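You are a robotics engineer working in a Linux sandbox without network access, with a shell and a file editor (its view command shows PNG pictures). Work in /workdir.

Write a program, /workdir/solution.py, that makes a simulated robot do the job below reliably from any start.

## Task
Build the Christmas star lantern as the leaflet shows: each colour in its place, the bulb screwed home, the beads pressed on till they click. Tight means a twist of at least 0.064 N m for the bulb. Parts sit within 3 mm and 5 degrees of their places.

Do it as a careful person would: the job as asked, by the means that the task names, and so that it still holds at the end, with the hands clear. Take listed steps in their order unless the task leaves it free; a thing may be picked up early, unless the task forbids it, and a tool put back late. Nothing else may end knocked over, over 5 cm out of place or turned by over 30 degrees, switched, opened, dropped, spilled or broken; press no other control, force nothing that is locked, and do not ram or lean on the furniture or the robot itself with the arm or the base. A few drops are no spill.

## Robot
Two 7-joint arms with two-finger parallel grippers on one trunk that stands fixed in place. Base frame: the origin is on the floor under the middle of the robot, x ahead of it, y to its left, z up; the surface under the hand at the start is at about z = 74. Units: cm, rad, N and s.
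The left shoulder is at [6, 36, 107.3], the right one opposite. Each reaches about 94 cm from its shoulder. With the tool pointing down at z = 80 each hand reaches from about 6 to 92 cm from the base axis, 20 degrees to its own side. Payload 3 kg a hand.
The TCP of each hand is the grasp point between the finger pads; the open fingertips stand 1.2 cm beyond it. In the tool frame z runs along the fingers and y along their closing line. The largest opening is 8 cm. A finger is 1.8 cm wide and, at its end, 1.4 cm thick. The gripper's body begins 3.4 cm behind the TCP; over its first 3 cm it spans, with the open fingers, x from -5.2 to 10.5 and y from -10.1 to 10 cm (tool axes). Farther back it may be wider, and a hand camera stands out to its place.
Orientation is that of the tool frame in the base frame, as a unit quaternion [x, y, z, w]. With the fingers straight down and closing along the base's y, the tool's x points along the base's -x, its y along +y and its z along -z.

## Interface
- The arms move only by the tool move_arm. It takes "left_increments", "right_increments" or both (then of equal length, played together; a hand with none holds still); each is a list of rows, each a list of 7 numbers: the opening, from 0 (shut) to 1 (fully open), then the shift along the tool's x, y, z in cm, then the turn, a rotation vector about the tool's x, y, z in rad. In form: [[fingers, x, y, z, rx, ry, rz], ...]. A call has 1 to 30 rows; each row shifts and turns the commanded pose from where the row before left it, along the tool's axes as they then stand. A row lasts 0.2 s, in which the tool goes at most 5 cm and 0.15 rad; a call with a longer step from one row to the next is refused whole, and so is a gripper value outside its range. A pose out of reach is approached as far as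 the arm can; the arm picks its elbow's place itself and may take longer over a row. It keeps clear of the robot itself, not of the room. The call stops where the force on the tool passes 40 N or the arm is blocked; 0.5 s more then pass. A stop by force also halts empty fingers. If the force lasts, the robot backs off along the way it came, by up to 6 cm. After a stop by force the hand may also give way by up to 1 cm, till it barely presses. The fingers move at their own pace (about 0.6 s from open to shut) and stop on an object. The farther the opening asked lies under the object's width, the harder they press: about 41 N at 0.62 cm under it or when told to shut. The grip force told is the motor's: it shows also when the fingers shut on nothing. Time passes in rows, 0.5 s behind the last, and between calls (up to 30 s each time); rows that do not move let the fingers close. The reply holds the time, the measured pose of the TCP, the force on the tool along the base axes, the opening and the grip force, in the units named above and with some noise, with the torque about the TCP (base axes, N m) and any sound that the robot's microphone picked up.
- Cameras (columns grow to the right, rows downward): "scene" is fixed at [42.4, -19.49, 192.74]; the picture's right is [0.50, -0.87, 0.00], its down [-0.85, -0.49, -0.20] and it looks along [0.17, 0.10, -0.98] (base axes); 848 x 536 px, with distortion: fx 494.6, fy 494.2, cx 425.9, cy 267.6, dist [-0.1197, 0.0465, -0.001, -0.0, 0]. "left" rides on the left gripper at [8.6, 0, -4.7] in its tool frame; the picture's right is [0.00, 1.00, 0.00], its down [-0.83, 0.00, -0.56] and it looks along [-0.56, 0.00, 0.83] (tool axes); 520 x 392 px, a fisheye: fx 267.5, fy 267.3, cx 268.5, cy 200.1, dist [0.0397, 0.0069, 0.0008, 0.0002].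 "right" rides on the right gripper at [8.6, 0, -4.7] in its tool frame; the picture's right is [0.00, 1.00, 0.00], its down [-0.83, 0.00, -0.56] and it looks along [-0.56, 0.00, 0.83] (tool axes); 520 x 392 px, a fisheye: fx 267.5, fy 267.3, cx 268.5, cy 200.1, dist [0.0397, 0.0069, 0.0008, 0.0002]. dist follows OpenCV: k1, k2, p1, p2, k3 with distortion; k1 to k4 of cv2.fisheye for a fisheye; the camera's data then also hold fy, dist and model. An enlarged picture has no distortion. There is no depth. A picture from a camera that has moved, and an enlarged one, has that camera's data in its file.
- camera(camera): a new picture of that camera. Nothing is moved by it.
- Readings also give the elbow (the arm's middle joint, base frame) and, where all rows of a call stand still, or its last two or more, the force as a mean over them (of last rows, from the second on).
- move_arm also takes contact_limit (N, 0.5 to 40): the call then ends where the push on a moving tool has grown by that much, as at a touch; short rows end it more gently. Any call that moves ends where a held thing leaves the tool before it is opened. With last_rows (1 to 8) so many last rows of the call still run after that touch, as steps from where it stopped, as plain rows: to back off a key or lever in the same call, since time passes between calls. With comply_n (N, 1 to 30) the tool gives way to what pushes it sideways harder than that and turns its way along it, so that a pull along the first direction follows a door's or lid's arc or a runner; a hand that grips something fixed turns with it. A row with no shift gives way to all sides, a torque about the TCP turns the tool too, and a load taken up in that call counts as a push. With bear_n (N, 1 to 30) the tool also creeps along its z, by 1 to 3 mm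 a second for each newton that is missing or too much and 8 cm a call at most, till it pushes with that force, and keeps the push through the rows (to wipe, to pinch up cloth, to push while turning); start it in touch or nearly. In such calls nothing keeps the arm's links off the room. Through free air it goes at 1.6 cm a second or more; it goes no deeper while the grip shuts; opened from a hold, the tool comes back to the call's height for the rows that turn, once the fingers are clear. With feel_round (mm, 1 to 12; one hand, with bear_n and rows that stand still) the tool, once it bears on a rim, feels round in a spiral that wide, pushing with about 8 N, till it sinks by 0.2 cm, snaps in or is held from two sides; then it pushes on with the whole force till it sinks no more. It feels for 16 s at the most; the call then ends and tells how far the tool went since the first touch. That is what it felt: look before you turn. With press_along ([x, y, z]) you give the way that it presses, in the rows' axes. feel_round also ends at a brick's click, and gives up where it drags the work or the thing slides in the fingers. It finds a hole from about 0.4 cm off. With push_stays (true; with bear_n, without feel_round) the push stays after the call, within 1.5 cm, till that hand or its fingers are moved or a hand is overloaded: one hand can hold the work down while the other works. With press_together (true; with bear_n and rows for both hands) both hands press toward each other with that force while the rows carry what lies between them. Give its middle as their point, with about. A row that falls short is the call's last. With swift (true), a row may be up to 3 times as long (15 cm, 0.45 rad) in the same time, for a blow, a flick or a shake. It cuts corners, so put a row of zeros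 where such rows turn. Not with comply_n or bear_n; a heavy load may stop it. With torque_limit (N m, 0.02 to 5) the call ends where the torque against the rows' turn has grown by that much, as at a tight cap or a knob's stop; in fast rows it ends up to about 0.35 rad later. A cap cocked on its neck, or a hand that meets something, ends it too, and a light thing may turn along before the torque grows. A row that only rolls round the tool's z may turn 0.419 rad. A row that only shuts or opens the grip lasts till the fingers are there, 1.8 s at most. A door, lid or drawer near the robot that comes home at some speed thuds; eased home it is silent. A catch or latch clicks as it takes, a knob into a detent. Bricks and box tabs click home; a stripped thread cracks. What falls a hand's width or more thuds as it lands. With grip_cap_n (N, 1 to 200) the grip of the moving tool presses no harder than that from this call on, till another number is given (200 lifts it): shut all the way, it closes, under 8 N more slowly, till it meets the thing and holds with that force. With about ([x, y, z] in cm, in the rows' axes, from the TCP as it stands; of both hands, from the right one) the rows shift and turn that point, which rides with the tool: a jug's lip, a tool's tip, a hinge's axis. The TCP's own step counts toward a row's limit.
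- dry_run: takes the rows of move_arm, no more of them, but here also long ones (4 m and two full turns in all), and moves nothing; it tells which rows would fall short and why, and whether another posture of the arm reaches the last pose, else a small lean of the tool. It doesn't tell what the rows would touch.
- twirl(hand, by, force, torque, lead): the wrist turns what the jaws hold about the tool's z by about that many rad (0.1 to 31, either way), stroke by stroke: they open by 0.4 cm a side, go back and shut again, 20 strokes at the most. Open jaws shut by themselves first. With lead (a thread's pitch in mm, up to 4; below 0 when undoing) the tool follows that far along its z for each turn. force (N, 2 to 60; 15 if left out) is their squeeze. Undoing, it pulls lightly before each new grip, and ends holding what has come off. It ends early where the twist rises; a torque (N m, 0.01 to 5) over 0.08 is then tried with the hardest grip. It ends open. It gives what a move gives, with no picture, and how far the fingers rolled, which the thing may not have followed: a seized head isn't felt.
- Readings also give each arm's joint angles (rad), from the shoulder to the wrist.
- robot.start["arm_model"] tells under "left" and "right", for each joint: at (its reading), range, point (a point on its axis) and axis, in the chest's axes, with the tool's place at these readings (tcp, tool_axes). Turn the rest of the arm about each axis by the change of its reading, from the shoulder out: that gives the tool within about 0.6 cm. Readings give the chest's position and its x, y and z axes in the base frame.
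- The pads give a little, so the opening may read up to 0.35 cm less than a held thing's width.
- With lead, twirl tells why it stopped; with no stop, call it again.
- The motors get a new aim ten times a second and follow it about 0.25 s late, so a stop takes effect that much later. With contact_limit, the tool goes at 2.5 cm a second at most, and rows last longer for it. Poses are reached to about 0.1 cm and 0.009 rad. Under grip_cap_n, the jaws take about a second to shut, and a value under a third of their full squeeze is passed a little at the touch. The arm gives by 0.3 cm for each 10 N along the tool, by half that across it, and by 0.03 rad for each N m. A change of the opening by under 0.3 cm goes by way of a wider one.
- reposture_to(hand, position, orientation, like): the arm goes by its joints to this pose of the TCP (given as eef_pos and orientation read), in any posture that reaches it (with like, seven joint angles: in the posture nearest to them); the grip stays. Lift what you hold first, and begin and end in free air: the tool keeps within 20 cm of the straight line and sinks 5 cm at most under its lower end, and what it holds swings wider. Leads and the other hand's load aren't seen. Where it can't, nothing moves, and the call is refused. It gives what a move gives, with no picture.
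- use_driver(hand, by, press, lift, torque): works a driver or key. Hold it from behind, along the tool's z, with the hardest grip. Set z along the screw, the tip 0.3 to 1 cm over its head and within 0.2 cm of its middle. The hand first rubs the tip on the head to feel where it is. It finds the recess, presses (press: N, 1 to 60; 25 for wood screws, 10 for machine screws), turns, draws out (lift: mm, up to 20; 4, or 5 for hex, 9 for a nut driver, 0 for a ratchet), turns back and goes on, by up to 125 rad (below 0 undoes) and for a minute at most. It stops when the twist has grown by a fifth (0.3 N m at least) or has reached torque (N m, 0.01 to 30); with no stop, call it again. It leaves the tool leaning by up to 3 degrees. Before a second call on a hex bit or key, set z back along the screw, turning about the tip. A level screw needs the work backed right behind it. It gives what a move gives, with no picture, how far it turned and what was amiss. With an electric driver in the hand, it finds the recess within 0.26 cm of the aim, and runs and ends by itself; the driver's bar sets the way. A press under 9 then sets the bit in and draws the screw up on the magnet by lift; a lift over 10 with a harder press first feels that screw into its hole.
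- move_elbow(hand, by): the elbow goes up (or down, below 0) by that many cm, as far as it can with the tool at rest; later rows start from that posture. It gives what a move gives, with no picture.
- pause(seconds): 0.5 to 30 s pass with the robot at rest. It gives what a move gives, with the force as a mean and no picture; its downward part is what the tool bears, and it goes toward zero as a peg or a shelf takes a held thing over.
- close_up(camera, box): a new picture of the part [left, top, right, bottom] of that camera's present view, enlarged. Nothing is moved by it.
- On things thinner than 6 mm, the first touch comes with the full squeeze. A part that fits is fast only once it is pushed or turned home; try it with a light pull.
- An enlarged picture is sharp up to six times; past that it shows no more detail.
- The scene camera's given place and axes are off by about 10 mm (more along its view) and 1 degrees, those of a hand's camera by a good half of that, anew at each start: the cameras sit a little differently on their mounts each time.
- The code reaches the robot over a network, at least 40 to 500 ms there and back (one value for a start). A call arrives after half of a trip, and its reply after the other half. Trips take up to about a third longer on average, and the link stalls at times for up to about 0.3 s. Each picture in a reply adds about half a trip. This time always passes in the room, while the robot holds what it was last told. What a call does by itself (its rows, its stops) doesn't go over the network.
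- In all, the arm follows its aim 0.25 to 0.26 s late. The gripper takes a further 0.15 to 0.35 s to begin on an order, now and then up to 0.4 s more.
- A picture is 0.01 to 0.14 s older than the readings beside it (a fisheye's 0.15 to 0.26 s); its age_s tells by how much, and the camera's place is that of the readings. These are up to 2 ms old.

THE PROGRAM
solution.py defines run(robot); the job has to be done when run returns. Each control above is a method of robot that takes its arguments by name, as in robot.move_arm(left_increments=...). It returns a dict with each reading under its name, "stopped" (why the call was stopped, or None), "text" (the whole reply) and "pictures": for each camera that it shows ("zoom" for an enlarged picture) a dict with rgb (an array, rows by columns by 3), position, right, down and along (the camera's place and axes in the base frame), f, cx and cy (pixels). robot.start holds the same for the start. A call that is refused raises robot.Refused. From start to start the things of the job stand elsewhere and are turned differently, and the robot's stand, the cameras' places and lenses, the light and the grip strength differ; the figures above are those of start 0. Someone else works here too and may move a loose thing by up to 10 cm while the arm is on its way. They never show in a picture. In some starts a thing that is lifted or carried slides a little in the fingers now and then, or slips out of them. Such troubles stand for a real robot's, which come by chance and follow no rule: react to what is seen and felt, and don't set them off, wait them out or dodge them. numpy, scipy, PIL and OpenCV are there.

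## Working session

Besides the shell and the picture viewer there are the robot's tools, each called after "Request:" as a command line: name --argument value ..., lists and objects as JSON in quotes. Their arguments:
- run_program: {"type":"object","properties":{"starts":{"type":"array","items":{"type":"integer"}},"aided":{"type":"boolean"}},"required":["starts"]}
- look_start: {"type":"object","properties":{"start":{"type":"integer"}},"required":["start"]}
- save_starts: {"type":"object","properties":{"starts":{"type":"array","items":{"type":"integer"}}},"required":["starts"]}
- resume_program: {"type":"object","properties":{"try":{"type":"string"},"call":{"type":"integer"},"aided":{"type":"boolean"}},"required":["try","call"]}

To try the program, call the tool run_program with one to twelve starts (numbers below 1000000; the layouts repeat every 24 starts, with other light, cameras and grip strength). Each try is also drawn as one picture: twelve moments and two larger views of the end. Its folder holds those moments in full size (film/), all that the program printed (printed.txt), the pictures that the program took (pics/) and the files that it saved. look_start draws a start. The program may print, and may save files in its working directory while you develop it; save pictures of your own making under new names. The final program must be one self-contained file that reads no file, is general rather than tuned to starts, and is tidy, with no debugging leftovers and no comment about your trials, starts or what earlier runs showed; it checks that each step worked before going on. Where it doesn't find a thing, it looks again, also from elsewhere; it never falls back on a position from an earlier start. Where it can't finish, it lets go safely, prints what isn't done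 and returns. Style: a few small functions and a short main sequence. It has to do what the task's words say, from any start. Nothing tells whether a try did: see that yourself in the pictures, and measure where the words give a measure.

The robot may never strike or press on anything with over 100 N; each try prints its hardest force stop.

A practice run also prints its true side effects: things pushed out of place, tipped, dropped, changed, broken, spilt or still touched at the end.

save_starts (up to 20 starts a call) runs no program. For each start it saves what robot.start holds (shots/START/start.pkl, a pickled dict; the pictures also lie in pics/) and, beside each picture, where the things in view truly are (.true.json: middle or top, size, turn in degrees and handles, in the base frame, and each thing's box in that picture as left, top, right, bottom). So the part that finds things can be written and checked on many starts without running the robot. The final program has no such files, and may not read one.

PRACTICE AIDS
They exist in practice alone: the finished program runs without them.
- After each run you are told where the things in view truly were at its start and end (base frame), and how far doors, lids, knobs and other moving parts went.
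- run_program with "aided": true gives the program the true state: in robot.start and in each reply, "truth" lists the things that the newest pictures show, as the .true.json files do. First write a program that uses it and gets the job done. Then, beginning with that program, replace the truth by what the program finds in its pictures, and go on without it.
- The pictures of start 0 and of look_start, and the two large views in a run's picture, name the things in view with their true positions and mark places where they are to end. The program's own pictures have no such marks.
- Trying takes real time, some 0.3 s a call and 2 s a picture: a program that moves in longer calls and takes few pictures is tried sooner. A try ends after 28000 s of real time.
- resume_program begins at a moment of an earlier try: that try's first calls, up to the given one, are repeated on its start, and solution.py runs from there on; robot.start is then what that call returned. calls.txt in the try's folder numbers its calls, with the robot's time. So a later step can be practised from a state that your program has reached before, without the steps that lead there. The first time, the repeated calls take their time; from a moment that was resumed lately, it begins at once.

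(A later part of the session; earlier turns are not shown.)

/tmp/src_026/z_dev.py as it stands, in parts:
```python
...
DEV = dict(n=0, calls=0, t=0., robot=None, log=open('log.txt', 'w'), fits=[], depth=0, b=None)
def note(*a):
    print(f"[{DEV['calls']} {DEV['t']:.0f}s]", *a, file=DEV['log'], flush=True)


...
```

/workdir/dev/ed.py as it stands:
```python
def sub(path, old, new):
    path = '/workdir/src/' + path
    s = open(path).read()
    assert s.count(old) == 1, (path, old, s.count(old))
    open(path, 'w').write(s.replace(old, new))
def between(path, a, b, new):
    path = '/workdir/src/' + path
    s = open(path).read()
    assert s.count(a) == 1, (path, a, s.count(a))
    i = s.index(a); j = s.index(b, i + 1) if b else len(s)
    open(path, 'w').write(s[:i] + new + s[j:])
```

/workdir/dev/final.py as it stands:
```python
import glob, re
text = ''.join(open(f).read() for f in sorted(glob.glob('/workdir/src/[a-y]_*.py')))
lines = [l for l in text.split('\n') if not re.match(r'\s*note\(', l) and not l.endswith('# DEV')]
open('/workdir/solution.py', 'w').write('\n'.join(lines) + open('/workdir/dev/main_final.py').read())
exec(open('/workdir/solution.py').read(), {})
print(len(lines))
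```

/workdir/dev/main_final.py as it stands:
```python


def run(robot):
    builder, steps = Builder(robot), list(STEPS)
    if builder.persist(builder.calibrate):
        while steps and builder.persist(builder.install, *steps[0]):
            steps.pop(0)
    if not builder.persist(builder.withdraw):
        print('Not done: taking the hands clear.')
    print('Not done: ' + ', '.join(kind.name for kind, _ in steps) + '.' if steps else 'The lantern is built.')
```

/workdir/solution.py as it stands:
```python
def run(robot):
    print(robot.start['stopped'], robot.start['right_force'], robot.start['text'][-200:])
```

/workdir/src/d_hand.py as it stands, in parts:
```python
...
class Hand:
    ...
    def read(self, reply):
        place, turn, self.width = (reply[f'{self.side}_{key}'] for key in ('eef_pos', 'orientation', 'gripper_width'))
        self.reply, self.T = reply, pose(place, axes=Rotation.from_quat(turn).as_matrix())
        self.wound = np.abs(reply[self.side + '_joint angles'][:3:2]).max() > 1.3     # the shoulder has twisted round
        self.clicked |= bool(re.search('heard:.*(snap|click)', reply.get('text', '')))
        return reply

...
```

Request:
resume_program --try "027_start180" --call 433

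```text
start 180: the program ran to its end; ended at 897 s after 0 calls; force stops 0; side effects: parol back is still touched; picture: runs/029_start180/film.png
truly, at the start (base frame, cm): lantern frame middle [69.1, -30.1, 76.1], turned -92.0 degrees; star point middle [51.4, -48.4, 75.4], turned -106.0 degrees; fan pane middle [83.4, 10.9, 75.4], turned 85.0 degrees; star point middle [51.6, -56.8, 75.4], turned -84.0 degrees; fan pane middle [60.6, -5.9, 75.4], turned 124.0 degrees; star point middle [52.1, -64.2, 75.4], turned -91.0 degrees; fan pane middle [71.6, -7.5, 75.4], turned -92.0 degrees; star point middle [52.7, -72.8, 75.4], turned 133.0 degrees; fan pane middle [82.6, -7.7, 75.4], turned -161.0 degrees; star point middle [51.4, 19.9, 75.4], turned 50.0 degrees; fan pane middle [71.5, 9.0, 75.4], turned -78.0 degrees; shell dome middle [75.7, -64.5, 77.7], turned -99.0 degrees; reflector middle [62.8, 9.6, 74.7], turned -68.0 degrees; hoop middle [74.2, -61.9, 74.4], turned -73.0 degrees; bulb middle [61.5, 21.2, 76.0], turned 28.0 degrees; bead middle [48.9, 1.1, 74.8], turned 110.0 degrees
truly, at the end (base frame, cm): lantern frame middle [68.6, -30.5, 76.1], turned -94.0 degrees; star point middle [51.4, -48.4, 75.4], turned -106.0 degrees; fan pane middle [62.8, 5.4, 75.4], turned -126.0 degrees; star point middle [51.6, -56.8, 75.4], turned -84.0 degrees; fan pane middle [60.6, -5.9, 75.4], turned 124.0 degrees; star point middle [52.1, -64.2, 75.4], turned -91.0 degrees; fan pane middle [59.3, -30.2, 76.5], turned 87.0 degrees; star point middle [53.0, -72.7, 75.4], turned 133.0 degrees; fan pane middle [82.2, -6.8, 75.4], turned -161.0 degrees; star point middle [51.4, 19.9, 75.4], turned 50.0 degrees; fan pane middle [73.1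, -35.5, 76.0], turned -130.0 degrees; reflector middle [67.1, -30.5, 75.2], turned -82.0 degrees; hoop middle [74.2, -61.9, 74.4], turned -73.0 degrees; bulb middle [67.1, -30.4, 77.0], turned -16.0 degrees; bead middle [48.9, 1.1, 74.8], turned 110.0 degrees; bead middle [49.2, -9.6, 74.8], turned 92.0 degrees
None [0.7, 0.3, 4.6] [36.36, -43.6, 116.85]
right joints allow a turn about the tool's z of: [2.967, -3.491]
chest position: [0.01, 0.0, 107.3]
chest axes: [[1.0, 0.0, 0.0001], [0.0, 1.0, -0.0001], [-0.0001, 0.0001, 1.0]]
```

```bash
cd /workdir && cp /tmp/final_027.py solution.py && cat > dev/digest.py <<'E'
import sys
for r in sys.argv[2:]:
    L=[l.split() for l in open(f'/workdir/runs/{r}/calls.txt')]
    t=0;out=''
    for n,s,_,k in L:
        s=float(s)
        out+= ('\n%s Z'%n if k=='close_up' else ' C' if k=='camera' else ' p' if k=='pause' else ' T%.0f'%(s-t) if k=='twirl' else ' %.1f'%(s-t))
        t=s
    rows=out.split('\n'); print(r); print('\n'.join(eval('rows['+sys.argv[1]+']')))
E
python3 dev/digest.py -24: 027_start161 027_start163; python3 dev/digest.py :16 027_start180 027_start163; grep -n "class Spy" -A45 dev/*.py | grep -v "^--" | cut -d- -f3- | head -70
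```

```text
027_start161
346 Z 1.5 p 1.2 1.9 1.7 4.5
353 Z 1.6 1.6 1.1 5.8 1.2 1.5
360 Z 3.7 C
363 Z 2.7
365 Z 6.8
367 Z 1.4 2.2 1.2 4.1
372 Z 1.5 1.6 4.0 1.8 1.9 1.5
379 Z 4.1 C
382 Z 5.9
384 Z 1.4 2.2 1.2 4.3
389 Z 1.5 1.7 1.0 3.9 1.8 1.6 1.5
397 Z 3.5 p 1.2 C
402 Z 4.0 p 1.2
406 Z 1.5 2.2 1.2 2.5
411 Z 1.6 1.6 4.1 2.0 1.3 1.4
418 Z 2.7 C
421 Z 4.0
423 Z 1.4 2.3 1.2 2.9
428 Z 1.5 1.6 3.8 1.9 1.6 1.4
435 Z 3.9 C
438 Z 3.9
440 Z 1.4 2.3 1.4 5.7
445 Z 1.8 1.6 1.0 1.0 1.1 4.0 1.9 1.2 1.4
455 Z 3.6 p 1.2 4.3
027_start163
301 Z 3.2
303 Z 1.4 2.2 1.1 3.5
308 Z 5.6 1.2 1.4 3.8 4.3 C
315 Z 3.4
317 Z 5.5
319 Z 1.3 2.2 1.2 5.4
324 Z 1.4 1.6 1.0 1.0 3.8 2.0 1.6 1.3
333 Z 3.9 C
336 Z 4.1
338 Z 1.4 2.1 1.2 3.7
343 Z 1.5 1.6 3.8 1.9 1.9 1.4
350 Z 3.4 C
353 Z 3.9
355 Z 1.4 2.2 1.1 3.3
360 Z 1.6 1.6 0.9 3.6 1.8 2.0 1.4
368 Z 3.2 C
371 Z 4.4
373 Z 1.3 2.3 1.3 4.3
378 Z 1.4 1.6 1.0 1.0 0.9 4.0 1.9 1.5 1.4
388 Z 3.7 C
391 Z 4.0
393 Z 1.3 2.2 1.2 4.0
398 Z 1.4 1.6 1.0 2.4 2.1 2.0 1.6 1.3
407 Z 4.2
027_start180
 3.6 2.2 p 1.2 C 2.4 C 2.8 p 1.1 C 2.2 3.8 p C 2.6 C 2.4 C 13.3
21 Z 6.7 3.4
24 Z 6.7
26 Z 5.2
28 Z 5.6 C
31 Z 4.1 p 1.1
35 Z 1.3 1.7 1.7 4.4 p 1.1
42 Z 1.4 1.5 1.0 0.9 0.9 4.2 1.1 1.4
51 Z 3.9 3.2 C
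55 Z 3.3
57 Z 1.2 2.8 1.9 3.8
62 Z 5.3 1.2 1.3 4.2 3.9 C
69 Z 3.4
71 Z 1.2 2.7 2.0 3.8
76 Z 1.5 1.5 1.0 0.9 1.0 2.5 T72 T26 1.1 2.1 1.0 3.5 1.1 1.4 2.3 1.0 1.1 1.1 1.4
96 Z 3.8 p 1.1 C
027_start163
 3.2 2.0 C 2.5 C 2.8 C 2.2 3.9 C 2.7 C 2.4 C 12.6
16 Z 6.4 3.4
19 Z 7.1
21 Z 5.4
23 Z 5.1 C
26 Z 3.6
28 Z 1.3 1.8 1.7 4.4
33 Z 1.6 1.7 4.2 1.4 1.4
39 Z 3.3 C
42 Z 4.1
44 Z 1.3 2.8 2.2 3.6
49 Z 1.5 1.6 2.6 T66 T22 1.4 1.5 1.0 4.1 0.9 1.4 1.4 1.0 0.9 1.2 1.4
66 Z 4.0 C
69 Z 4.7
71 Z 5.0
73 Z 1.4 2.1 1.2 5.9
dev/dims.py:66:class Spy(dict):
    def __getitem__(s,k): s.used.add(k); return dict.__getitem__(s,k)
def step(names,free,span,sig,show=False):
    rows=[];O=[];S=[];who=[]
    keys=[k for k in D if free(k)]
    for n in names:
        sp=Spy(D); sp.used=set(); s=build(n,sp); alts={}
        for k in keys:
            if k in sp.used: d=dict(D); d[k]+=1e-3; alts[k]=build(n,d,s.cnt)
        for vi,v in enumerate(L):
            if tag(v)!=n: continue
            w=v['view']; w.T=w.raw@mount(D); w.f=v['pic']['f']*(1+D['fs']); T=opose(n,D); E,ids=outline(s,T,w); u,nn,g=profiles(w,T,E,span); off,st=peaks(g)
            J=np.zeros((len(E),len(keys)))
            for j,k in enumerate(keys):
                if not(k in alts or k.startswith(n+'_') or k in('z','fs') or k[0]=='c'): continue
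                d=dict(D); d[k]+=1e-3; P=pts(alts[k],ids)[:,:3] if k in alts else E[:,:3]
                Q=apply(inv(w.raw@mount(d))@opose(n,d),P)
                J[:,j]=((Q[:,:2]/Q[:,2:]*v['pic']['f']*(1+d['fs'])+w.c-u)*nn).sum(1)/1e-3
            rows.append(J);O.append(off);S.append(st);who+= [vi]*len(E)
            if show: cv2.imwrite(f'/tmp/ov_{vi:02d}.png',draw(w,T,E)[...,::-1])
    J=np.concatenate(rows); x,q=refine(J,np.concatenate(O),np.concatenate(S),np.zeros(len(keys)),np.full(len(keys),.1),sig)
    for k,dx in zip(keys,x): D[k]+=float(dx)
    who=np.array(who); print(names,np.round([q[who==i].mean() for i in np.unique(who)],2))
if __name__=='__main__':
    allN=['frame','hoop','dome','point','fan','bulb','bead','refl']
    if len(sys.argv)>1:
      for n,rng in (('hoop',np.pi*.4),('dome',np.pi*.4)):
        s=build(n,D); best=[]
        for a in np.arange(0,rng,.02):
            D[n+'_a']=a; sc=0
            for v in L:
                if tag(v)==n:
                    w=v['view']; w.T=w.raw@mount(D); T=opose(n,D); E,_=outline(s,T,w); sc+=np.minimum(profiles(w,T,E,3)[2].max(1),3).mean()
            best.append((sc,a))
        D[n+'_a']=float(max(best)[1]); print(n,max(best))
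      for it in range(3): step(allN,lambda k:k[0]!='c' and k not in('z','fs'),14,[6,6,5,5,4,3,3,2,2])
    for it in range(4): step(allN,lambda k:k!='fs',8,[3,3,2,2,1.5,1.5,1,1,1],it==3)
    json.dump(D,open('/workdir/dev/dims.json','w')); print({k:round(v,3) for k,v in D.items()})
```

```bash
cd /workdir && cat dev/mk.sh; cat dev/lg.sh; ls src dev; cat src/z_*.py 2>/dev/null | head -90
```

```text
#!/bin/bash
cd /workdir && cat src/[a-z]_*.py ${1:-/tmp/main.py} > solution.py && cd /tmp && python3 -c "exec(open('/workdir/solution.py').read())" && wc -l /workdir/solution.py
#!/bin/bash
# cleaned log
grep -v ' seen ' /workdir/runs/$1/log.txt | sed 's/stops so far: [0-9]*, the hardest at [0-9]* N//; s/  */ /g; s/stopped in row/row/; s/(right hand)//; s/; the commanded pose.*one//' | grep -v '! [a-z_]* *$' | cut -c1-${W:-160}
dev:
ba0.py
base.py
blob.py
chk.py
digest.py
dims.json
dims.py
ed.py
ends.py
eng.py
final.py
lg.sh
lib.py
main_beads.py
main_final.py
main_full.py
main_fumble.py
main_topple.py
mk.sh
mont.py
s2.sh
sum.sh
top.sh
tr.sh
zooms.py

src:
a_geometry.py
b_vision.py
c_table.py
d_hand.py
e_builder.py
f_build.py
z_dev.py


# ================================================================ DEV ONLY
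import pickle, time, traceback, sys, os
np.set_printoptions(precision=3, suppress=True, linewidth=200)
DEV = dict(n=0, calls=0, t=0., robot=None, log=open('log.txt', 'w'), fits=[], depth=0, b=None)


def note(*a):
    print(f"[{DEV['calls']} {DEV['t']:.0f}s]", *a, file=DEV['log'], flush=True)


class Spy:
    def __init__(self, robot):
        self._r, self.start, self.Refused = robot, robot.start, robot.Refused

    def __getattr__(self, name):
        f = getattr(self._r, name)

        def call(**k):
            r = f(**k)
            DEV['calls'] += 1
            DEV['t'] = r.get('t', DEV['t'])
            DEV['truth'] = r.get('truth')
            DEV['seen'] = r.get('truth') or DEV.get('seen')
            extra = [l for l in r['text'].split('\n') if not l.startswith(('left_', 'right_', 't:', 'chest', 'left joints', 'right joints', 'stops so far'))]
            extra = ' '.join(extra).replace('the force on the tool changed by as much as was asked', 'TOUCH').replace("; the commanded pose now lies on the row's line, as far along as the tool got", '')
            if extra and name not in ('camera', 'close_up'):
                note('  !', name, extra[:300], [x for x in r if x not in self.start] if name == 'twirl' else '')
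            return r
        return call


_fit, _any, _way = fit, fit_any_turn, fit_any_way


def _record(what, shape, guess, view, T, score, others, spread=None, pivot=None):
    name = next((k.name for k in KINDS if k.shape is shape), '?')
    DEV['n'] += 1
    fr = sys._getframe(2)
    while fr.f_code.co_name in ('<genexpr>', 'fit_near_or_far'):
        fr = fr.f_back
    who = fr.f_code.co_name
    note(f"  {what}#{DEV['n']} {who} {name} {score:.2f} at", T[:3, 3].round(2), 'moved', untwist(inv(guess) @ T))
    im = view.rgb.copy()
    for u in view.project(outline(shape, T, view, others)[:, :3]):
        cv2.circle(im, (int(round(u[0] * 8)), int(round(u[1] * 8))), 6, (0, 255, 0), -1, cv2.LINE_AA, 3)
    cv2.putText(im, f"{DEV['n']} {who} {name} {score:.2f}", (4, 16), 0, .55, (255, 255, 0), 1, cv2.LINE_AA)
    cv2.imwrite(f"fit{DEV['n']:03d}.jpg", im[..., ::-1], [1, 85])
    pic = {k: v for k, v in view.picture.items() if k != 'rgb'}
    sh = {id(k.shape): k.name for k in KINDS}
    DEV['fits'].append(dict(n=DEV['n'], call=view.call, who=who, name=name, guess=guess, T=T, score=score, pic=pic, mount=inv(view.stated) @ view.T, spread=spread, pivot=pivot,
                            tool=view.tool, width=view.width, others=[(sh.get(id(s)), X) for s, X in others]))


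def fit(shape, guess, view, spread, others=(), pivot=None, rounds=3):
    T, score = _fit(shape, guess, view, spread, others, pivot, rounds)
    if not DEV['depth']:
        _record('fit', shape, guess, view[0], T, score, others, spread, pivot)
    return T, score


def fit_any_turn(kind, place, view):
    DEV['depth'] += 1
    T, score = _any(kind, place, view)
    DEV['depth'] -= 1
    _record('any', kind.shape, pose(place), view, T, score, ())
    return T, score


def fit_any_way(kind, places, views, others):
    DEV['depth'] += 1
    t0 = time.process_time()
    T, score = _way(kind, places, views, others)
    DEV['depth'] -= 1
    for view in views:
        _record('way', kind.shape, pose(places.mean(0)), view, T, score, others, places)
    note('  tilt %.2f, %d places, %.0f s' % (tilt(T), len(places), time.process_time() - t0), truth_of(kind))
    return T, score


_view, _move, _feel, _grip, _note = Hand.view, Hand.move, Hand.feel, Hand.grip, Table.note


def view_(self, picture):
    v = _view(self, picture)
    v.call, v.tool, v.width = DEV['calls'], self.T, self.width
    if picture.get('model') == 'fisheye':
        DEV['fits'].append(dict(who='wide', call=v.call, pic={k: x for k, x in picture.items() if k != 'rgb'}, mount=self.mount, tool=self.T, width=self.width))
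    return v
```

```bash
cd /workdir && python3 - <<'E'
exec(open('/workdir/dev/ed.py').read())
sub('z_dev.py',"""            if extra and name not in""","""            big = max(norm(r.get(s + '_force', 0)) for s in ('left', 'right'))
            if big > 12:
                note('  FORCE %.0f' % big, name, sys._getframe(2).f_code.co_name, sys._getframe(3).f_code.co_name)
            for l in r['text'].split('\\n'):
                if 'stops so far' in l and DEV.get('stops') != l:
                    DEV['stops'] = l
                    note('  STOPS', l.replace('stops so far', 'stops'), name, sys._getframe(2).f_code.co_name, sys._getframe(3).f_code.co_name)
            if extra and name not in""")
E
dev/mk.sh dev/main_full.py
```

```text
1653 /workdir/solution.py
```

Request:
run_program --starts '[180]' --aided true

```text
start 180: the program ran to its end; ended at 1057 s after 522 calls; force stops 0; side effects: none; picture: runs/030_start180/film.png
truly, at the start (base frame, cm): lantern frame middle [69.1, -30.1, 76.1], turned -92.0 degrees; star point middle [51.4, -48.4, 75.4], turned -106.0 degrees; fan pane middle [83.4, 10.9, 75.4], turned 85.0 degrees; star point middle [51.6, -56.8, 75.4], turned -84.0 degrees; fan pane middle [60.6, -5.9, 75.4], turned 124.0 degrees; star point middle [52.1, -64.2, 75.4], turned -91.0 degrees; fan pane middle [71.6, -7.5, 75.4], turned -92.0 degrees; star point middle [52.7, -72.8, 75.4], turned 133.0 degrees; fan pane middle [82.6, -7.7, 75.4], turned -161.0 degrees; star point middle [51.4, 19.9, 75.4], turned 50.0 degrees; fan pane middle [71.5, 9.0, 75.4], turned -78.0 degrees; shell dome middle [75.7, -64.5, 77.7], turned -99.0 degrees; reflector middle [62.8, 9.6, 74.7], turned -68.0 degrees; hoop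 middle [74.2, -61.9, 74.4], turned -73.0 degrees; bulb middle [61.5, 21.2, 76.0], turned 28.0 degrees; bead middle [48.9, 1.1, 74.8], turned 110.0 degrees
truly, at the end (base frame, cm): lantern frame middle [68.8, -30.5, 76.1], turned -95.0 degrees; star point middle [70.2, -23.7, 76.0], turned -23.0 degrees; fan pane middle [74.2, -26.2, 76.0], turned -59.0 degrees; star point middle [61.9, -25.6, 76.0], turned 49.0 degrees; fan pane middle [64.3, -37.7, 76.0], turned 157.0 degrees; star point middle [61.2, -34.2, 76.0], turned 121.0 degrees; fan pane middle [59.5, -29.7, 76.0], turned 85.0 degrees; star point middle [74.6, -31.0, 76.0], turned -95.0 degrees; fan pane middle [65.6, -22.6, 76.0], turned 13.0 degrees; star point middle [68.9, -37.4, 76.0], turned -167.0 degrees; fan pane middle [73.3, -35.6, 76.0], turned -132.0 degrees; shell dome middle [67.2, -30.8, 78.3], turned -23.0 degrees; reflector middle [67.3, -30.4, 75.2], turned -83.0 degrees; hoop middle [67.3, -30.4, 76.7], turned -23.0 degrees; bulb middle [67.3, -30.4, 77.0], turned -15.0 degrees; bead middle [57.6, -36.2, 78.0], turned 66.0 degrees
BUILT 19 of 19 1051.5
```

```bash
cd /workdir && python3 dev/final.py && cmp solution.py /tmp/final_027.py; grep -E "FORCE|STOPS|twirl|torque" runs/030_start180/log.txt | cut -c1-260; W=170 dev/lg.sh 030_start180 | tail -62 | head -50
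```

```text
1454
[87 233s]   ! twirl fingers rolled: 18.151 strokes: 7 ['left_mean force', 'right_mean force', 'fingers rolled', 'strokes']
[88 255s]   ! twirl fingers rolled: 0.384 strokes: 2 stopped: the twist at the wrist rose to the torque asked for ['left_mean force', 'right_mean force', 'fingers rolled', 'strokes']
[92 263s]   ! move_arm stopped in row 9 (right hand): the torque grew by the amount asked; the commanded pose is now the measured one 
[92 263s]   twist 1 stopped in row 9 (right hand): the torque grew by the amount asked; the commanded pose is now the measured one [0.7, 0.1, 1.3] [0.03, 0.0, 0.0]
[97 270s]   ! move_arm stopped in row 3 (right hand): the torque grew by the amount asked; the commanded pose is now the measured one 
[97 270s]   twist 2 stopped in row 3 (right hand): the torque grew by the amount asked; the commanded pose is now the measured one [-0.2, -1.9, 0.0] [0.07, -0.01, -0.05]
[477 982s] any#163 inspect bead 0.79 at [48.99 1.17 74. ] moved [-0.005 0.175 -0.01 0. -0. -0. ]
[480 989s] move r [48.99 1.17 80.6 0. -0. 1.05] err [ 0.063 0.039 -0.03 0.003 0.002 -0. ] w 3.31 J [-0.072, 0.695, 0.766]
[481 989s] fit#164 pick bead 0.77 at [49. 1.23 74.01] moved [ 0.005 0.056 0.014 0. -0. -0. ]
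[482 991s] move r [49. 1.23 77.51 0. -0. 1.05] err [ 0.217 -0.045 -0.046 0.003 0.002 -0. ] w 3.31 J [-0.024, 0.752, 0.702]
[483 993s] feel r {'step': 0.3} False err [ 0.229 -0.005 -0.126 0.003 0.002 -0. ] F [0.8, 0.3, 0.8] w 3.31
[484 994s] grip r (0, 200) w 1.49 39.8 F [-0.1, 0.2, -0.6]
[485 998s] move r [ 57.63 -36.31 80.92 -0. 0. 0.27] err [ 0.269 -0.124 -0.045 0.001 -0.003 0. ] w 1.49 J [-0.675, 0.483, 0.604]
[486 998s] fit#165 carry bead 0.62 at [ 57.6 -36.45 79.22] moved [-0.02 -0.025 -0.011 -0.015 0.009 -0. ]
[486 998s] fit#166 carry bead 0.62 at [ 57.59 -36.46 79.22] moved [-0.023 -0.04 -0.008 -0.028 0.007 -0. ]
[486 998s] fit#167 check_frame hoop 0.90 at [ 67.4 -30.26 76.29] moved [-0.085 0.05 0.005 -0. -0. 0. ]
[487 1000s] move r [ 57.55 -36.26 80.74 0. -0.02 0.27] err [ 0.246 -0.109 -0.106 -0.001 -0.005 0. ] w 1.49 J [-0.677, 0.483, 0.6]
[488 1001s] feel r {} False err [ 0.237 -0.112 -0.096 -0.001 -0.005 0. ] F [0.4, -0.2, -0.6] w 1.49
[489 1002s] move r [ 57.68 -36.14 80.17 0. -0.02 0.27] err [ 0.184 -0.165 -0.061 -0.001 -0.005 0. ] w 1.49 J [-0.66, 0.501, 0.583]
[490 1003s] move r [ 57.68 -36.08 80.18 0. -0.02 0.27] err [ 0.189 -0.134 -0.177 -0.001 -0.005 0. ] w 1.49 J [-0.661, 0.497, 0.586]
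[490 1003s] off [-0.01 -0.007 1.414 0.004 -0.002 -0. ]
[491 1007s] feel r {'step': 0.1} False err [ 0.114 -0.135 -0.336 -0.001 -0.007 0. ] F [3.3, 0.9, 2.7] w 1.49
[491 1007s] off [ 0.028 0.059 0.074 0.006 -0.003 -0. ]
[491 1007s] off [ 0.028 0.059 0.074 0.006 -0.003 -0. ]
[491 1007s] off [ 0.059 0.027 0.074 0.005 -0.005 -0.698]
[492 1009s] ! move_arm heard: snap row 6 : TOUCH 
[492 1009s] feel r {'force': 12.0, 'step': 0.1} True err [ 0.164 -0.12 -0.801 -0.001 -0.003 0. ] F [0.4, -1.1, 1.6] w 1.49
[492 1009s] clicked True
[493 1010s] grip r (2.49,) w 2.48 0.1 F [-0.5, 0.1, 0.9]
[494 1011s] move r [ 57.54 -36.24 83.42 0. -0.02 0.27] err [ 0.091 -0.037 -0.122 0. 0. 0. ] w 2.48 J [-0.717, 0.417, 0.66]
[495 1011s] fit#168 check_frame hoop 0.95 at [ 67.3 -30.34 76.29] moved [-0.086 -0.092 -0.007 -0. -0. -0.002]
[495 1011s] fit#169 sits bead 0.85 at [ 57.66 -36.2 77.26] moved [ 0.001 0.05 0.053 0.005 0.004 -0. ]
[495 1011s] fit#170 sits bead 0.84 at [ 57.66 -36.2 77.27] moved [-0.007 0.052 0.06 0.009 0.006 -0. ]
[495 1011s] sits bead 0.85 [ 0.001 0.05 0.053 0.005 0.004 -0. ]
[495 1011s] ===== bead
[496 1015s] move r [ 44.27 -12.72 92.81 0. 0. 0.55] err [ 0.057 -0.26 0.14 0.001 -0.002 -0.002] w 2.48 J [-0.599, -0.138, 1.159]
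[498 1015s] any#171 inspect bead 0.80 at [49.28 -9.48 74. ] moved [ 0.085 0.12 -0.008 0. -0. 0. ]
[499 1021s] move r [49.28 -9.48 80.6 0. -0. 0.17] err [ 0.304 -0.028 -0.058 0.001 0.006 0. ] w 3.29 J [-0.201, 0.504, 0.679]
[500 1021s] fit#172 pick bead 0.78 at [49.32 -9.48 74.01] moved [ 0.037 0.003 0.003 0. -0. -0. ]
[501 1023s] move r [49.32 -9.48 77.51 0. -0. 0.17] err [ 0.206 -0.068 -0.175 0.002 0.004 0. ] w 3.29 J [-0.133, 0.578, 0.595]
[502 1025s] feel r {'step': 0.3} False err [ 0.009 -0.042 0.045 0.002 0.004 0. ] F [-0.6, 0.0, -0.3] w 3.29
[503 1026s] grip r (0, 200) w 1.47 40.4 F [0.8, -0.6, -1.0]
[504 1031s] move r [ 69.94 -41.34 80.76 0. 0. -0.43] err [ 0.099 -0.014 -0.078 0.002 0.003 -0.002] w 1.47 J [-0.529, 0.726, 0.475]
[505 1031s] fit#173 carry bead 0.65 at [ 69.8 -41.3 79.33] moved [-0.011 0.008 0.031 -0.003 0.022 -0. ]
[505 1031s] fit#174 carry bead 0.66 at [ 69.78 -41.28 79.34] moved [-0.04 0.007 0.038 -0.007 0.039 -0. ]
[505 1031s] fit#175 check_frame hoop 0.88 at [ 67.28 -30.43 76.3 ] moved [-0.011 -0.085 0.01 -0. -0. -0.001]
[506 1032s] move r [ 69.88 -41.42 80.54 -0.01 -0.02 -0.43] err [ 0.106 0.022 -0.031 0. 0.001 -0.004] w 1.47 J [-0.522, 0.723, 0.463]
[507 1034s] feel r {} False err [-0.003 -0.072 -0.059 0. 0.001 -0.004] F [0.4, 1.1, -0.2] w 1.47
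[508 1035s] move r [ 69.9 -41.38 80. -0.01 -0.02 -0.43] err [ 0.03 -0.125 0.019 0. 0.001 -0.004] w 1.47 J [-0.536, 0.742, 0.475]
[509 1036s] move r [ 69.94 -41.34 80.04 -0.01 -0.02 -0.43] err [-0.041 -0.069 0.063 0. 0.001 -0.004] w 1.47 J [-0.534, 0.744, 0.475]
[510 1037s] move r [ 69.89 -41.34 80.08 -0.01 -0.02 -0.43] err [ 0.058 -0.068 -0.017 0. 0.001 -0.004] w 1.47 J [-0.536, 0.738, 0.475]
[510 1037s] off [-0.083 -0.003 1.359 -0.001 0.001 0.004]
[511 1040s] ! move_arm heard: snap row 16 : TOUCH 
[511 1040s] feel r {'step': 0.1} True err [-0.005 -0.106 -0.146 0.001 0.003 -0.004] F [1.3, -0.1, -0.2] w 1.47
[511 1040s] off [-0.019 -0.031 -0.011 -0.001 0.003 0.004]
[511 1040s] off [-0.019 -0.031 -0.011 -0.001 0.003 0.004]
```

```bash
cd /workdir && grep -l -i -E "force on the tool (passed|pass)|40 N|blocked" runs/*/log.txt | tail -20; grep -h -o -E "stopped[^;]*" runs/0[12]*/log.txt | sed -E 's/row [0-9]+/row N/; s/[0-9.]+/#/g' | sort | uniq -c | sort -rn | head -20; grep -i -E -B3 "40 N|hardest" runs/0[12]*/log.txt | cut -c1-250 | head -60
```

```text
runs/012_start102/log.txt
runs/020_start115/log.txt
runs/024_start129/log.txt
runs/024_start130/log.txt
    331 stopped in row N (right hand): TOUCH 
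     84 stopped in row N (left hand): TOUCH 
     73 stopped in row N (right hand): the torque grew by the amount asked
     40 stopped in row N (right hand): it sank and bears again, or is held from two sides
     29 stopped: stopped in row N (right hand): the force on the tool changed by as much as was asked
     29 stopped in row N (right hand): the force on the tool changed by as much as was asked
     27 stopped: the twist at the wrist rose to the torque asked for ['left_mean force', 'right_mean force', 'fingers rolled', 'strokes']
     19 stopped in row N (right hand): the force on the tool passed its limit at # N (the readings are from after the stop)
     14 stopped in row N (right hand): the held thing left the tool
      9 stopped: stopped in row N (right hand): it sank and bears again, or is held from two sides
      9 stopped: stopped in row N (left hand): the force on the tool changed by as much as was asked
      9 stopped in row N (left hand): the force on the tool changed by as much as was asked
      1 stopped stopped in row N (right hand): the torque grew by the amount asked
runs/012_start102/log.txt-[388 854s]   fit#134 pick hoop 0.93 at [ 67.47 -50.63  73.99] moved [-0.016  0.061  0.018 -0.     0.     0.   ]
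runs/012_start102/log.txt-[389 856s]   move r [ 63.19 -60.54  76.66  -0.     0.    -0.41] err [ 0.195 -0.051  0.195  0.001  0.004  0.001] w 4.61
runs/012_start102/log.txt-[390 858s]   feel r {'step': 0.3} False err [ 0.203 -0.033  0.055  0.     0.002  0.001] F [0.2, -0.3, 2.0] w 4.61
runs/012_start102/log.txt:[391 859s]   ! move_arm stops so far: 1, the hardest at 40 N stopped in row 1 (right hand): the force on the tool passed its limit at 40 N (the readings are from after the stop); the commanded pose is now the measured one 
runs/012_start102/log.txt-[391 859s]   grip r (0, 200) w 2.85 38.6 F [0.0, 0.0, -0.2]
runs/012_start102/log.txt:[392 863s]   ! move_arm stops so far: 1, the hardest at 40 N 
runs/012_start102/log.txt-[392 863s]   move r [ 71.95 -29.15  80.41   0.     0.     0.52] err [-0.073 -0.136  0.056  0.001  0.002  0.001] w 0.0
runs/012_start102/log.txt-[392 863s] TROUBLE the hoop slipped out
runs/012_start102/log.txt:[393 865s]   ! move_arm stops so far: 1, the hardest at 40 N 
runs/012_start102/log.txt-[393 865s]   grip r (1.0,) w 1.0 0.0 F [-0.1, 1.0, 0.5]
runs/012_start102/log.txt:[394 866s]   ! move_arm stops so far: 1, the hardest at 40 N 
runs/012_start102/log.txt-[394 866s]   move r [ 71.95 -29.15  84.91   0.     0.     0.52] err [ 0.021 -0.14   0.086  0.001  0.002  0.001] w 1.0
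runs/012_start102/log.txt:[395 869s]   ! move_arm stops so far: 1, the hardest at 40 N 
runs/012_start102/log.txt-[395 869s]   move r [ 66.41 -19.72  93.64  -0.09   0.34   0.26] err [ 0.035 -0.088 -0.004  0.003  0.001 -0.002] w 1.0
runs/012_start102/log.txt-[396 869s]   fit#135 check_frame frame 0.60 at [ 66.71 -19.65  73.94] moved [-0.095 -0.012  0.004  0.     0.    -0.005]
runs/012_start102/log.txt:[397 872s]   ! move_arm stops so far: 1, the hardest at 40 N 
runs/012_start102/log.txt-[397 872s]   move r [ 40.   -12.   107.97   0.     0.     0.  ] err [-0.05  -0.06  -0.139 -0.004  0.002 -0.002] w 1.0
runs/012_start102/log.txt:[399 875s]   ! move_arm stops so far: 1, the hardest at 40 N 
runs/012_start102/log.txt-[399 875s]   move r [ 62.   -14.   107.97   0.     0.     0.  ] err [-0.04   0.02  -0.009 -0.004  0.002 -0.002] w 1.0
runs/012_start102/log.txt:[401 879s]   ! move_arm stops so far: 1, the hardest at 40 N 
runs/012_start102/log.txt-[401 879s]   move r [ 62.   -60.   107.97   0.     0.    -0.  ] err [-0.12  -0.07  -0.039 -0.002  0.002 -0.002] w 1.0
runs/012_start102/log.txt:[403 882s]   ! move_arm stops so far: 1, the hardest at 40 N 
runs/012_start102/log.txt-[403 882s]   move r [ 42.   -75.   107.97   0.     0.     0.  ] err [-0.01  -0.07   0.071 -0.004  0.002 -0.002] w 1.0
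runs/012_start102/log.txt:[405 885s]   ! move_arm stops so far: 1, the hardest at 40 N 
runs/012_start102/log.txt-[405 885s]   move r [ 44.   -56.   107.97   0.     0.    -0.48] err [-0.063 -0.012  0.041  0.002 -0.     0.   ] w 1.0
runs/012_start102/log.txt:[406 889s]   ! move_arm stops so far: 1, the hardest at 40 N 
runs/012_start102/log.txt-[406 889s]   move l [ 62.     0.   107.97   0.     0.     0.  ] err [-0.04   0.04  -0.019 -0.002 -0.006  0.   ] w 2.16
runs/012_start102/log.txt:[408 892s]   ! move_arm stops so far: 1, the hardest at 40 N 
runs/012_start102/log.txt-[408 892s]   move l [ 64.    34.   107.97   0.     0.    -0.  ] err [ 0.06   0.03  -0.039 -0.002 -0.006  0.   ] w 2.16
runs/012_start102/log.txt:[410 896s]   ! move_arm stops so far: 1, the hardest at 40 N 
runs/012_start102/log.txt-[410 896s]   move l [ 40.    18.   107.97   0.     0.     0.  ] err [ 0.08   0.    -0.049  0.004  0.    -0.002] w 2.16
runs/012_start102/log.txt-[411 896s]   seen fra:(67 -20 1.0) hoo:(67 -49 1.0) bea:(46 24 0.7),(80 15 0.8),(51 -10 0.7),(43 -19 0.8),(46 -28 0.7)
runs/012_start102/log.txt:[412 916s]   ! move_arm stops so far: 1, the hardest at 40 N 
runs/012_start102/log.txt-[412 916s]   move l [ 36.    50.   107.97   0.     0.     0.44] err [ 0.146 -0.053 -0.079  0.    -0.002 -0.003] w 2.16
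runs/012_start102/log.txt:[413 919s]   ! move_arm stops so far: 1, the hardest at 40 N 
runs/012_start102/log.txt-[413 919s]   move r [ 60.87 -48.01 104.27   0.     0.    -0.22] err [-0.024  0.075 -0.019  0.004 -0.    -0.001] w 1.0
runs/012_start102/log.txt-[414 919s]   seen fra:(67 -20 1.0) hoo:(67 -49 1.0) bea:(46 24 0.7),(80 15 0.8),(51 -10 0.7),(43 -19 0.8),(46 -28 0.7)
runs/012_start102/log.txt-[415 919s]   any#136 find hoop 0.99 at [ 66.85 -49.09  73.98] moved [ 0.091 -0.047  0.008 -0.    -0.     0.538]
runs/012_start102/log.txt:[416 926s]   ! move_arm stops so far: 1, the hardest at 40 N 
runs/012_start102/log.txt-[416 926s]   move r [ 61.31 -39.81  79.8   -0.    -0.     0.54] err [ 0.012 -0.07   0.069 -0.002  0.001 -0.002] w 4.47
runs/012_start102/log.txt-[417 926s]   fit#137 pick hoop 0.92 at [ 66.85 -49.09  73.99] moved [ 0.002  0.001  0.015 -0.     0.    -0.   ]
runs/012_start102/log.txt:[418 928s]   ! move_arm stops so far: 1, the hardest at 40 N 
runs/012_start102/log.txt-[418 928s]   move r [ 61.32 -39.81  76.66  -0.    -0.     0.54] err [-0.003 -0.094 -0.057 -0.002  0.001 -0.003] w 4.47
runs/012_start102/log.txt:[419 930s]   ! move_arm stops so far: 1, the hardest at 40 N 
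runs/012_start102/log.txt-[419 930s]   feel r {'step': 0.3} False err [-0.034 -0.043 -0.037 -0.002  0.001 -0.003] F [-0.2, 0.1, -1.1] w 4.47
runs/012_start102/log.txt:[420 931s]   ! move_arm stops so far: 1, the hardest at 40 N 
runs/012_start102/log.txt-[420 931s]   grip r (0, 200) w 2.88 38.1 F [-0.1, -0.1, 0.3]
runs/012_start102/log.txt:[421 935s]   ! move_arm stops so far: 1, the hardest at 40 N 
--
runs/012_start102/log.txt-[422 935s]   fit#138 carry hoop 0.79 at [ 66.76 -19.42  79.09] moved [ 0.066  0.01   0.021 -0.001 -0.004  0.003]
runs/012_start102/log.txt-[422 935s]   fit#139 carry hoop 0.79 at [ 66.76 -19.42  79.09] moved [ 0.071  0.018  0.028 -0.002 -0.004  0.004]
runs/012_start102/log.txt-[422 935s]   fit#140 check_frame frame 0.60 at [ 66.79 -19.53  73.95] moved [ 0.062  0.125  0.018  0.    -0.    -0.003]
runs/012_start102/log.txt:[423 937s]   ! move_arm stops so far: 1, the hardest at 40 N 
runs/012_start102/log.txt-[423 937s]   move r [ 57.02 -15.01  80.3   -0.     0.01   1.14] err [-0.069 -0.077 -0.019 -0.004 -0.005  0.001] w 2.87
runs/012_start102/log.txt:[424 939s]   ! move_arm stops so far: 1, the hardest at 40 N 
runs/012_start102/log.txt-[424 939s]   feel r {} False err [ 0.002 -0.066 -0.029 -0.    -0.003  0.001] F [-0.2, 0.3, -1.4] w 2.87
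runs/012_start102/log.txt:[425 940s]   ! move_arm stops so far: 1, the hardest at 40 N 
runs/012_start102/log.txt-[425 940s]   move r [ 56.98 -14.98  79.78  -0.     0.01   1.14] err [ 0.002 -0.01  -0.006 -0.    -0.003  0.001] w 2.87
runs/012_start102/log.txt-[425 940s]   off [-0.003  0.037  2.275  0.    -0.003 -0.001]
runs/012_start102/log.txt:[426 942s]   ! move_arm stops so far: 1, the hardest at 40 N stopped in row 7 (right hand): TOUCH 
```

```bash
cd /workdir && for r in 020_start115 024_start129 024_start130; do echo == $r; grep -E -B3 -A2 "passed its limit" runs/$r/log.txt | cut -c1-200 | head -24; done; echo; grep -h -A3 "pick hoop" runs/0[23]*/log.txt | grep -E "feel|grip" | cut -c1-150 | tail -40
```

```text
== 020_start115
[511 1241s]   tilt 2.11, 81 places, 17 s [([77.4, -26.8, 78.0], 0)]
[512 1265s]   move r [ 69.34 -12.16  80.5    0.    -0.     0.7 ] err [-0.008 -0.084 -0.033  0.003 -0.001  0.002] w 2.78 J [0.408, 0.747, -0.056]
[513 1265s]   fit#184 pick bead 0.56 at [ 68.23 -13.06  75.59] moved [ 0.009  0.016 -0.023 -0.015 -0.049 -0.002]
[516 1268s]   ! move_arm stopped in row 2 (right hand): the force on the tool passed its limit at 44 N (the readings are from after the stop); the commanded pose is now the measured one 
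[516 1268s]   move r [ 69.28 -12.16  77.97   0.04  -0.03   0.71] err [-0.468 -0.239 -1.945  0.043 -0.003  0.01 ] w 2.77 J [0.421, 0.75, -0.065]
[516 1268s] TROUBLE the right arm did not get there: stopped in row 2 (right hand): the force on the tool passed its limit at 44 N (the readings are from after the stop); the commanded pose is now the
[517 1271s]   move r [ 64.62 -17.99  92.28   0.     0.     0.3 ] err [ 0.044 -0.143  0.225 -0.013  0.004 -0.005] w 2.78 J [0.429, 0.38, -0.143]
[519 1273s]   move r [60.82 -7.74 92.28  0.    0.    0.48] err [ 0.046 -0.127  0.095 -0.009  0.002 -0.002] w 2.78 J [0.531, 0.382, -0.063]
== 024_start129
[585 1461s]   move r [ 48.08 -28.69  77.51   0.    -0.     0.  ] err [-0.001 -0.156 -0.03  -0.004  0.006 -0.002] w 3.32 J [0.487, 0.358, -0.239]
[586 1463s]   feel r {'step': 0.3} False err [ 0.019 -0.106  0.05  -0.004  0.006 -0.002] F [0.1, -0.5, 0.8] w 3.32
[587 1464s]   grip r (0, 200) w 1.48 35.2 F [0.7, -1.0, -0.1]
[588 1467s]   ! move_arm stopped in row 10 (right hand): the force on the tool passed its limit at 40 N (the readings are from after the stop); the commanded pose is now the measured one 
[588 1467s]   move r [ 53.53 -25.54  77.56   0.     0.01   0.53] err [ 0.081 -0.188 -0.539  0.001 -0.001 -0.001] w 1.48 J [0.429, 0.426, -0.18]
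[588 1467s] TROUBLE the right arm did not get there: stopped in row 10 (right hand): the force on the tool passed its limit at 40 N (the readings are from after the stop); the commanded pose is now th
[589 1469s]   move r [ 48.05 -28.65  77.75   0.     0.01   0.  ] err [ 0.204  0.127  0.093  0.006  0.    -0.004] w 1.48 J [0.483, 0.349, -0.232]
[590 1469s]   fit#145 carry bead 0.61 at [ 47.89 -28.5   76.22] moved [0.016 0.018 0.101 0.001 0.007 0.   ]
== 024_start130
[475 1422s]   move r [ 52.02 -18.96  77.49   0.     0.     2.09] err [-0.057 -0.214  0.067  0.007 -0.004 -0.002] w 3.28 J [0.682, 0.468, -0.267]
[476 1424s]   feel r {'step': 0.3} False err [-0.046 -0.092 -0.023  0.006 -0.006 -0.004] F [0.6, 0.5, -0.2] w 3.28
[477 1426s]   grip r (0, 200) w 1.47 35.3 F [1.1, 0.6, 0.2]
[480 1432s]   ! move_arm stopped in row 2 (right hand): the force on the tool passed its limit at 40 N (the readings are from after the stop); the commanded pose is now the measured one 
[480 1432s]   move r [ 56.2  -19.78  77.59  -0.    -0.01   0.53] err [-0.037 -0.085 -0.769 -0.002 -0.008 -0.008] w 1.46 J [0.949, 0.583, -0.569]
[480 1432s] TROUBLE the right arm did not get there: stopped in row 2 (right hand): the force on the tool passed its limit at 40 N (the readings are from after the stop); the commanded pose is now the
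[481 1436s]   move r [ 52.13 -18.88  77.79   0.01  -0.     2.1 ] err [-0.014 -0.018  0.007  0.004  0.003  0.009] w 1.46 J [0.698, 0.457, -0.283]
[482 1436s]   fit#140 carry bead 0.32 at [ 52.06 -18.69  76.22] moved [-0.092  0.133  0.036  0.055  0.033  0.   ]
--
[491 1458s]   move r [ 50.9  -15.5   77.48   0.     0.     1.75] err [-0.016  0.128  0.267  0.     0.013  0.   ] w 3.28 J [1.063, 0.545, -0.532]
[492 1460s]   feel r {'step': 0.3} False err [ 0.    -0.022  0.017  0.     0.013  0.   ] F [-0.9, 0.7, 0.3] w 3.28
[493 1462s]   grip r (0, 200) w 1.41 34.4 F [0.2, -0.3, 0.5]
[496 1467s]   ! move_arm stopped in row 2 (right hand): the force on the tool passed its limit at 40 N (the readings are from after the stop); the commanded pose is now the measured one 
[496 1467s]   move r [ 55.19 -16.78  77.54  -0.01   0.01   0.7 ] err [-0.073 -0.12  -0.889  0.01  -0.005 -0.006] w 1.44 J [1.183, 0.672, -0.74]
[496 1467s] TROUBLE the right arm did not get there: stopped in row 2 (right hand): the force on the tool passed its limit at 40 N (the readings are from after the stop); the commanded pose is now the
[497 1471s]   move r [ 51.06 -15.48  77.74  -0.01  -0.     1.74] err [-0.068  0.006  0.138 -0.     0.     0.016] w 1.44 J [1.066, 0.539, -0.543]
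[498 1471s]   fit#144 carry bead 0.34 at [ 51.02 -15.37  76.15] moved [-0.012 -0.049  0.137 -0.028 -0.003 -0.   ]
--
[509 1502s]   move r [ 52.05 -18.76  77.49   0.    -0.     1.92] err [ 0.044  0.065  0.001 -0.003 -0.    -0.001] w 3.36 J [0.216, 0.445, 0.115]
[510 1504s]   feel r {'step': 0.3} False err [ 0.009  0.073 -0.079 -0.003 -0.    -0.001] F [-0.1, -0.1, -0.4] w 3.36
[511 1505s]   grip r (0, 200) w 1.42 34.8 F [-0.4, 0.2, -0.2]
[514 1511s]   ! move_arm stopped in row 2 (right hand): the force on the tool passed its limit at 40 N (the readings are from after the stop); the commanded pose is now the measured one 
[514 1511s]   move r [ 56.16 -19.71  77.67   0.     0.     0.87] err [-0.05  -0.142 -0.71   0.004 -0.003 -0.   ] w 1.41 J [0.375, 0.48, -0.054]
[514 1511s] TROUBLE the right arm did not get there: stopped in row 2 (right hand): the force on the tool passed its limit at 40 N (the readings are from after the stop); the commanded pose is now the

[501 1255s]   feel r {'step': 0.3} False err [ 0.04  -0.043 -0.047 -0.002  0.002 -0.004] F [-0.9, 1.3, -0.4] w 4.58
[502 1257s]   grip r (0, 200) w 2.85 43.8 F [-0.2, 0.8, -0.1]
[586 1513s]   feel r {'step': 0.3} False err [ 0.107  0.023 -0.01  -0.004 -0.002  0.003] F [-1.2, 0.3, -0.8] w 4.04
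[587 1514s]   grip r (0, 200) w 2.85 44.1 F [-0.1, 0.1, -0.2]
[601 1545s]   feel r {'step': 0.3} False err [-0.071  0.001 -0.025 -0.005  0.003 -0.003] F [-0.1, 0.4, -0.5] w 4.54
[602 1547s]   grip r (0, 200) w 2.84 43.8 F [-0.1, -0.3, 0.5]
[369 904s]   feel r {'step': 0.3} False err [-0.288  0.069 -0.175  0.004 -0.002 -0.005] F [0.3, 0.2, -0.8] w 4.55
[370 906s]   grip r (0, 200) w 2.84 35.1 F [0.0, 0.2, 0.8]
[398 966s]   feel r {'step': 0.3} False err [ 0.018  0.079 -0.018  0.004  0.002 -0.005] F [0.2, -0.8, 0.0] w 4.49
[399 967s]   grip r (0, 200) w 2.84 35.1 F [-1.1, -0.2, 1.5]
[401 957s]   feel r {'step': 0.3} False err [-0.029  0.098 -0.195  0.     0.002  0.001] F [-0.4, 0.8, -0.5] w 4.49
[402 959s]   grip r (0, 200) w 2.87 26.1 F [1.0, 0.3, -0.9]
[438 1033s]   feel r {'step': 0.3} False err [ 0.059 -0.07   0.001 -0.003  0.007  0.002] F [0.4, -0.2, -0.2] w 4.5
[439 1034s]   grip r (0, 200) w 2.89 26.2 F [0.3, 0.0, 0.4]
[535 1296s]   feel r {'step': 0.3} False err [ 0.105 -0.001 -0.001  0.002  0.005  0.003] F [-0.4, 0.9, 0.2] w 4.09
[536 1297s]   grip r (0, 200) w 2.88 25.5 F [-0.7, 0.0, -0.1]
[550 1329s]   feel r {'step': 0.3} False err [-0.042 -0.    -0.033 -0.002  0.    -0.004] F [-0.7, 0.5, -0.4] w 4.56
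[551 1331s]   grip r (0, 200) w 2.86 26.3 F [-0.2, 0.0, -0.6]
[157 305s]   feel r {'step': 0.3} False err [-0.058 -0.001 -0.074  0.004  0.004  0.   ] F [-0.2, 0.0, 0.5] w 4.5
[158 307s]   grip r (0, 200) w 2.89 26.7 F [-0.2, -0.3, 0.3]
[88 194s]   feel r {'step': 0.3} False err [ 0.048 -0.123  0.135  0.    -0.    -0.001] F [-0.5, 0.0, 0.7] w 4.6
[89 195s]   grip r (0, 200) w 2.88 36.8 F [-1.3, 0.9, 0.0]
[296 775s]   feel r {'step': 0.3} False err [ 0.075 -0.235  0.006  0.003 -0.006  0.003] F [-0.4, -0.1, -0.9] w 4.59
[297 777s]   grip r (0, 200) w 2.86 34.9 F [0.8, 0.0, 0.5]
[199 576s]   feel r {'step': 0.3} False err [-0.003  0.015 -0.188  0.004  0.004  0.001] F [-0.8, -1.0, -0.1] w 4.48
[200 578s]   grip r (0, 200) w 2.83 35.1 F [-0.2, -0.2, 0.6]
[329 909s]   feel r {'step': 0.3} False err [ 0.053 -0.007  0.269  0.    -0.002 -0.001] F [-0.1, 0.2, 1.5] w 4.51
[330 911s]   grip r (0, 200) w 2.91 21.0 F [0.3, -0.1, 2.4]
[173 496s]   feel r {'step': 0.3} False err [-0.021  0.093  0.099 -0.    -0.    -0.001] F [-0.4, -0.4, -0.2] w 4.5
[174 497s]   grip r (0, 200) w 2.88 37.9 F [-0.7, -0.2, 0.9]
[198 529s]   feel r {'step': 0.3} False err [-0.18  -0.003  0.011 -0.002  0.006 -0.002] F [-0.8, 0.7, 0.0] w 4.58
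[199 531s]   grip r (0, 200) w 2.85 37.0 F [-0.1, 0.0, 0.0]
[163 469s]   feel r {'step': 0.3} False err [-0.002  0.016 -0.074  0.004  0.001 -0.001] F [-0.1, -0.4, 0.1] w 4.51
[164 471s]   grip r (0, 200) w 2.86 27.3 F [0.5, -0.3, 0.1]
[254 620s]   feel r {'step': 0.3} False err [ 0.067 -0.005 -0.122  0.002  0.006  0.002] F [-0.1, 0.4, 0.5] w 4.5
[255 622s]   grip r (0, 200) w 2.86 43.1 F [0.5, -0.8, 0.1]
[187 543s]   feel r {'step': 0.3} False err [-0.053  0.031  0.104 -0.004  0.002 -0.001] F [-0.2, -0.5, -0.5] w 4.52
[188 544s]   grip r (0, 200) w 2.87 25.5 F [-0.1, -0.2, 1.3]
[390 832s]   feel r {'step': 0.3} False err [-0.101  0.015 -0.121 -0.001  0.003 -0.002] F [0.0, 0.0, -1.0] w 4.48
[391 834s]   grip r (0, 200) w 2.84 39.4 F [-0.3, 0.0, 0.2]
```

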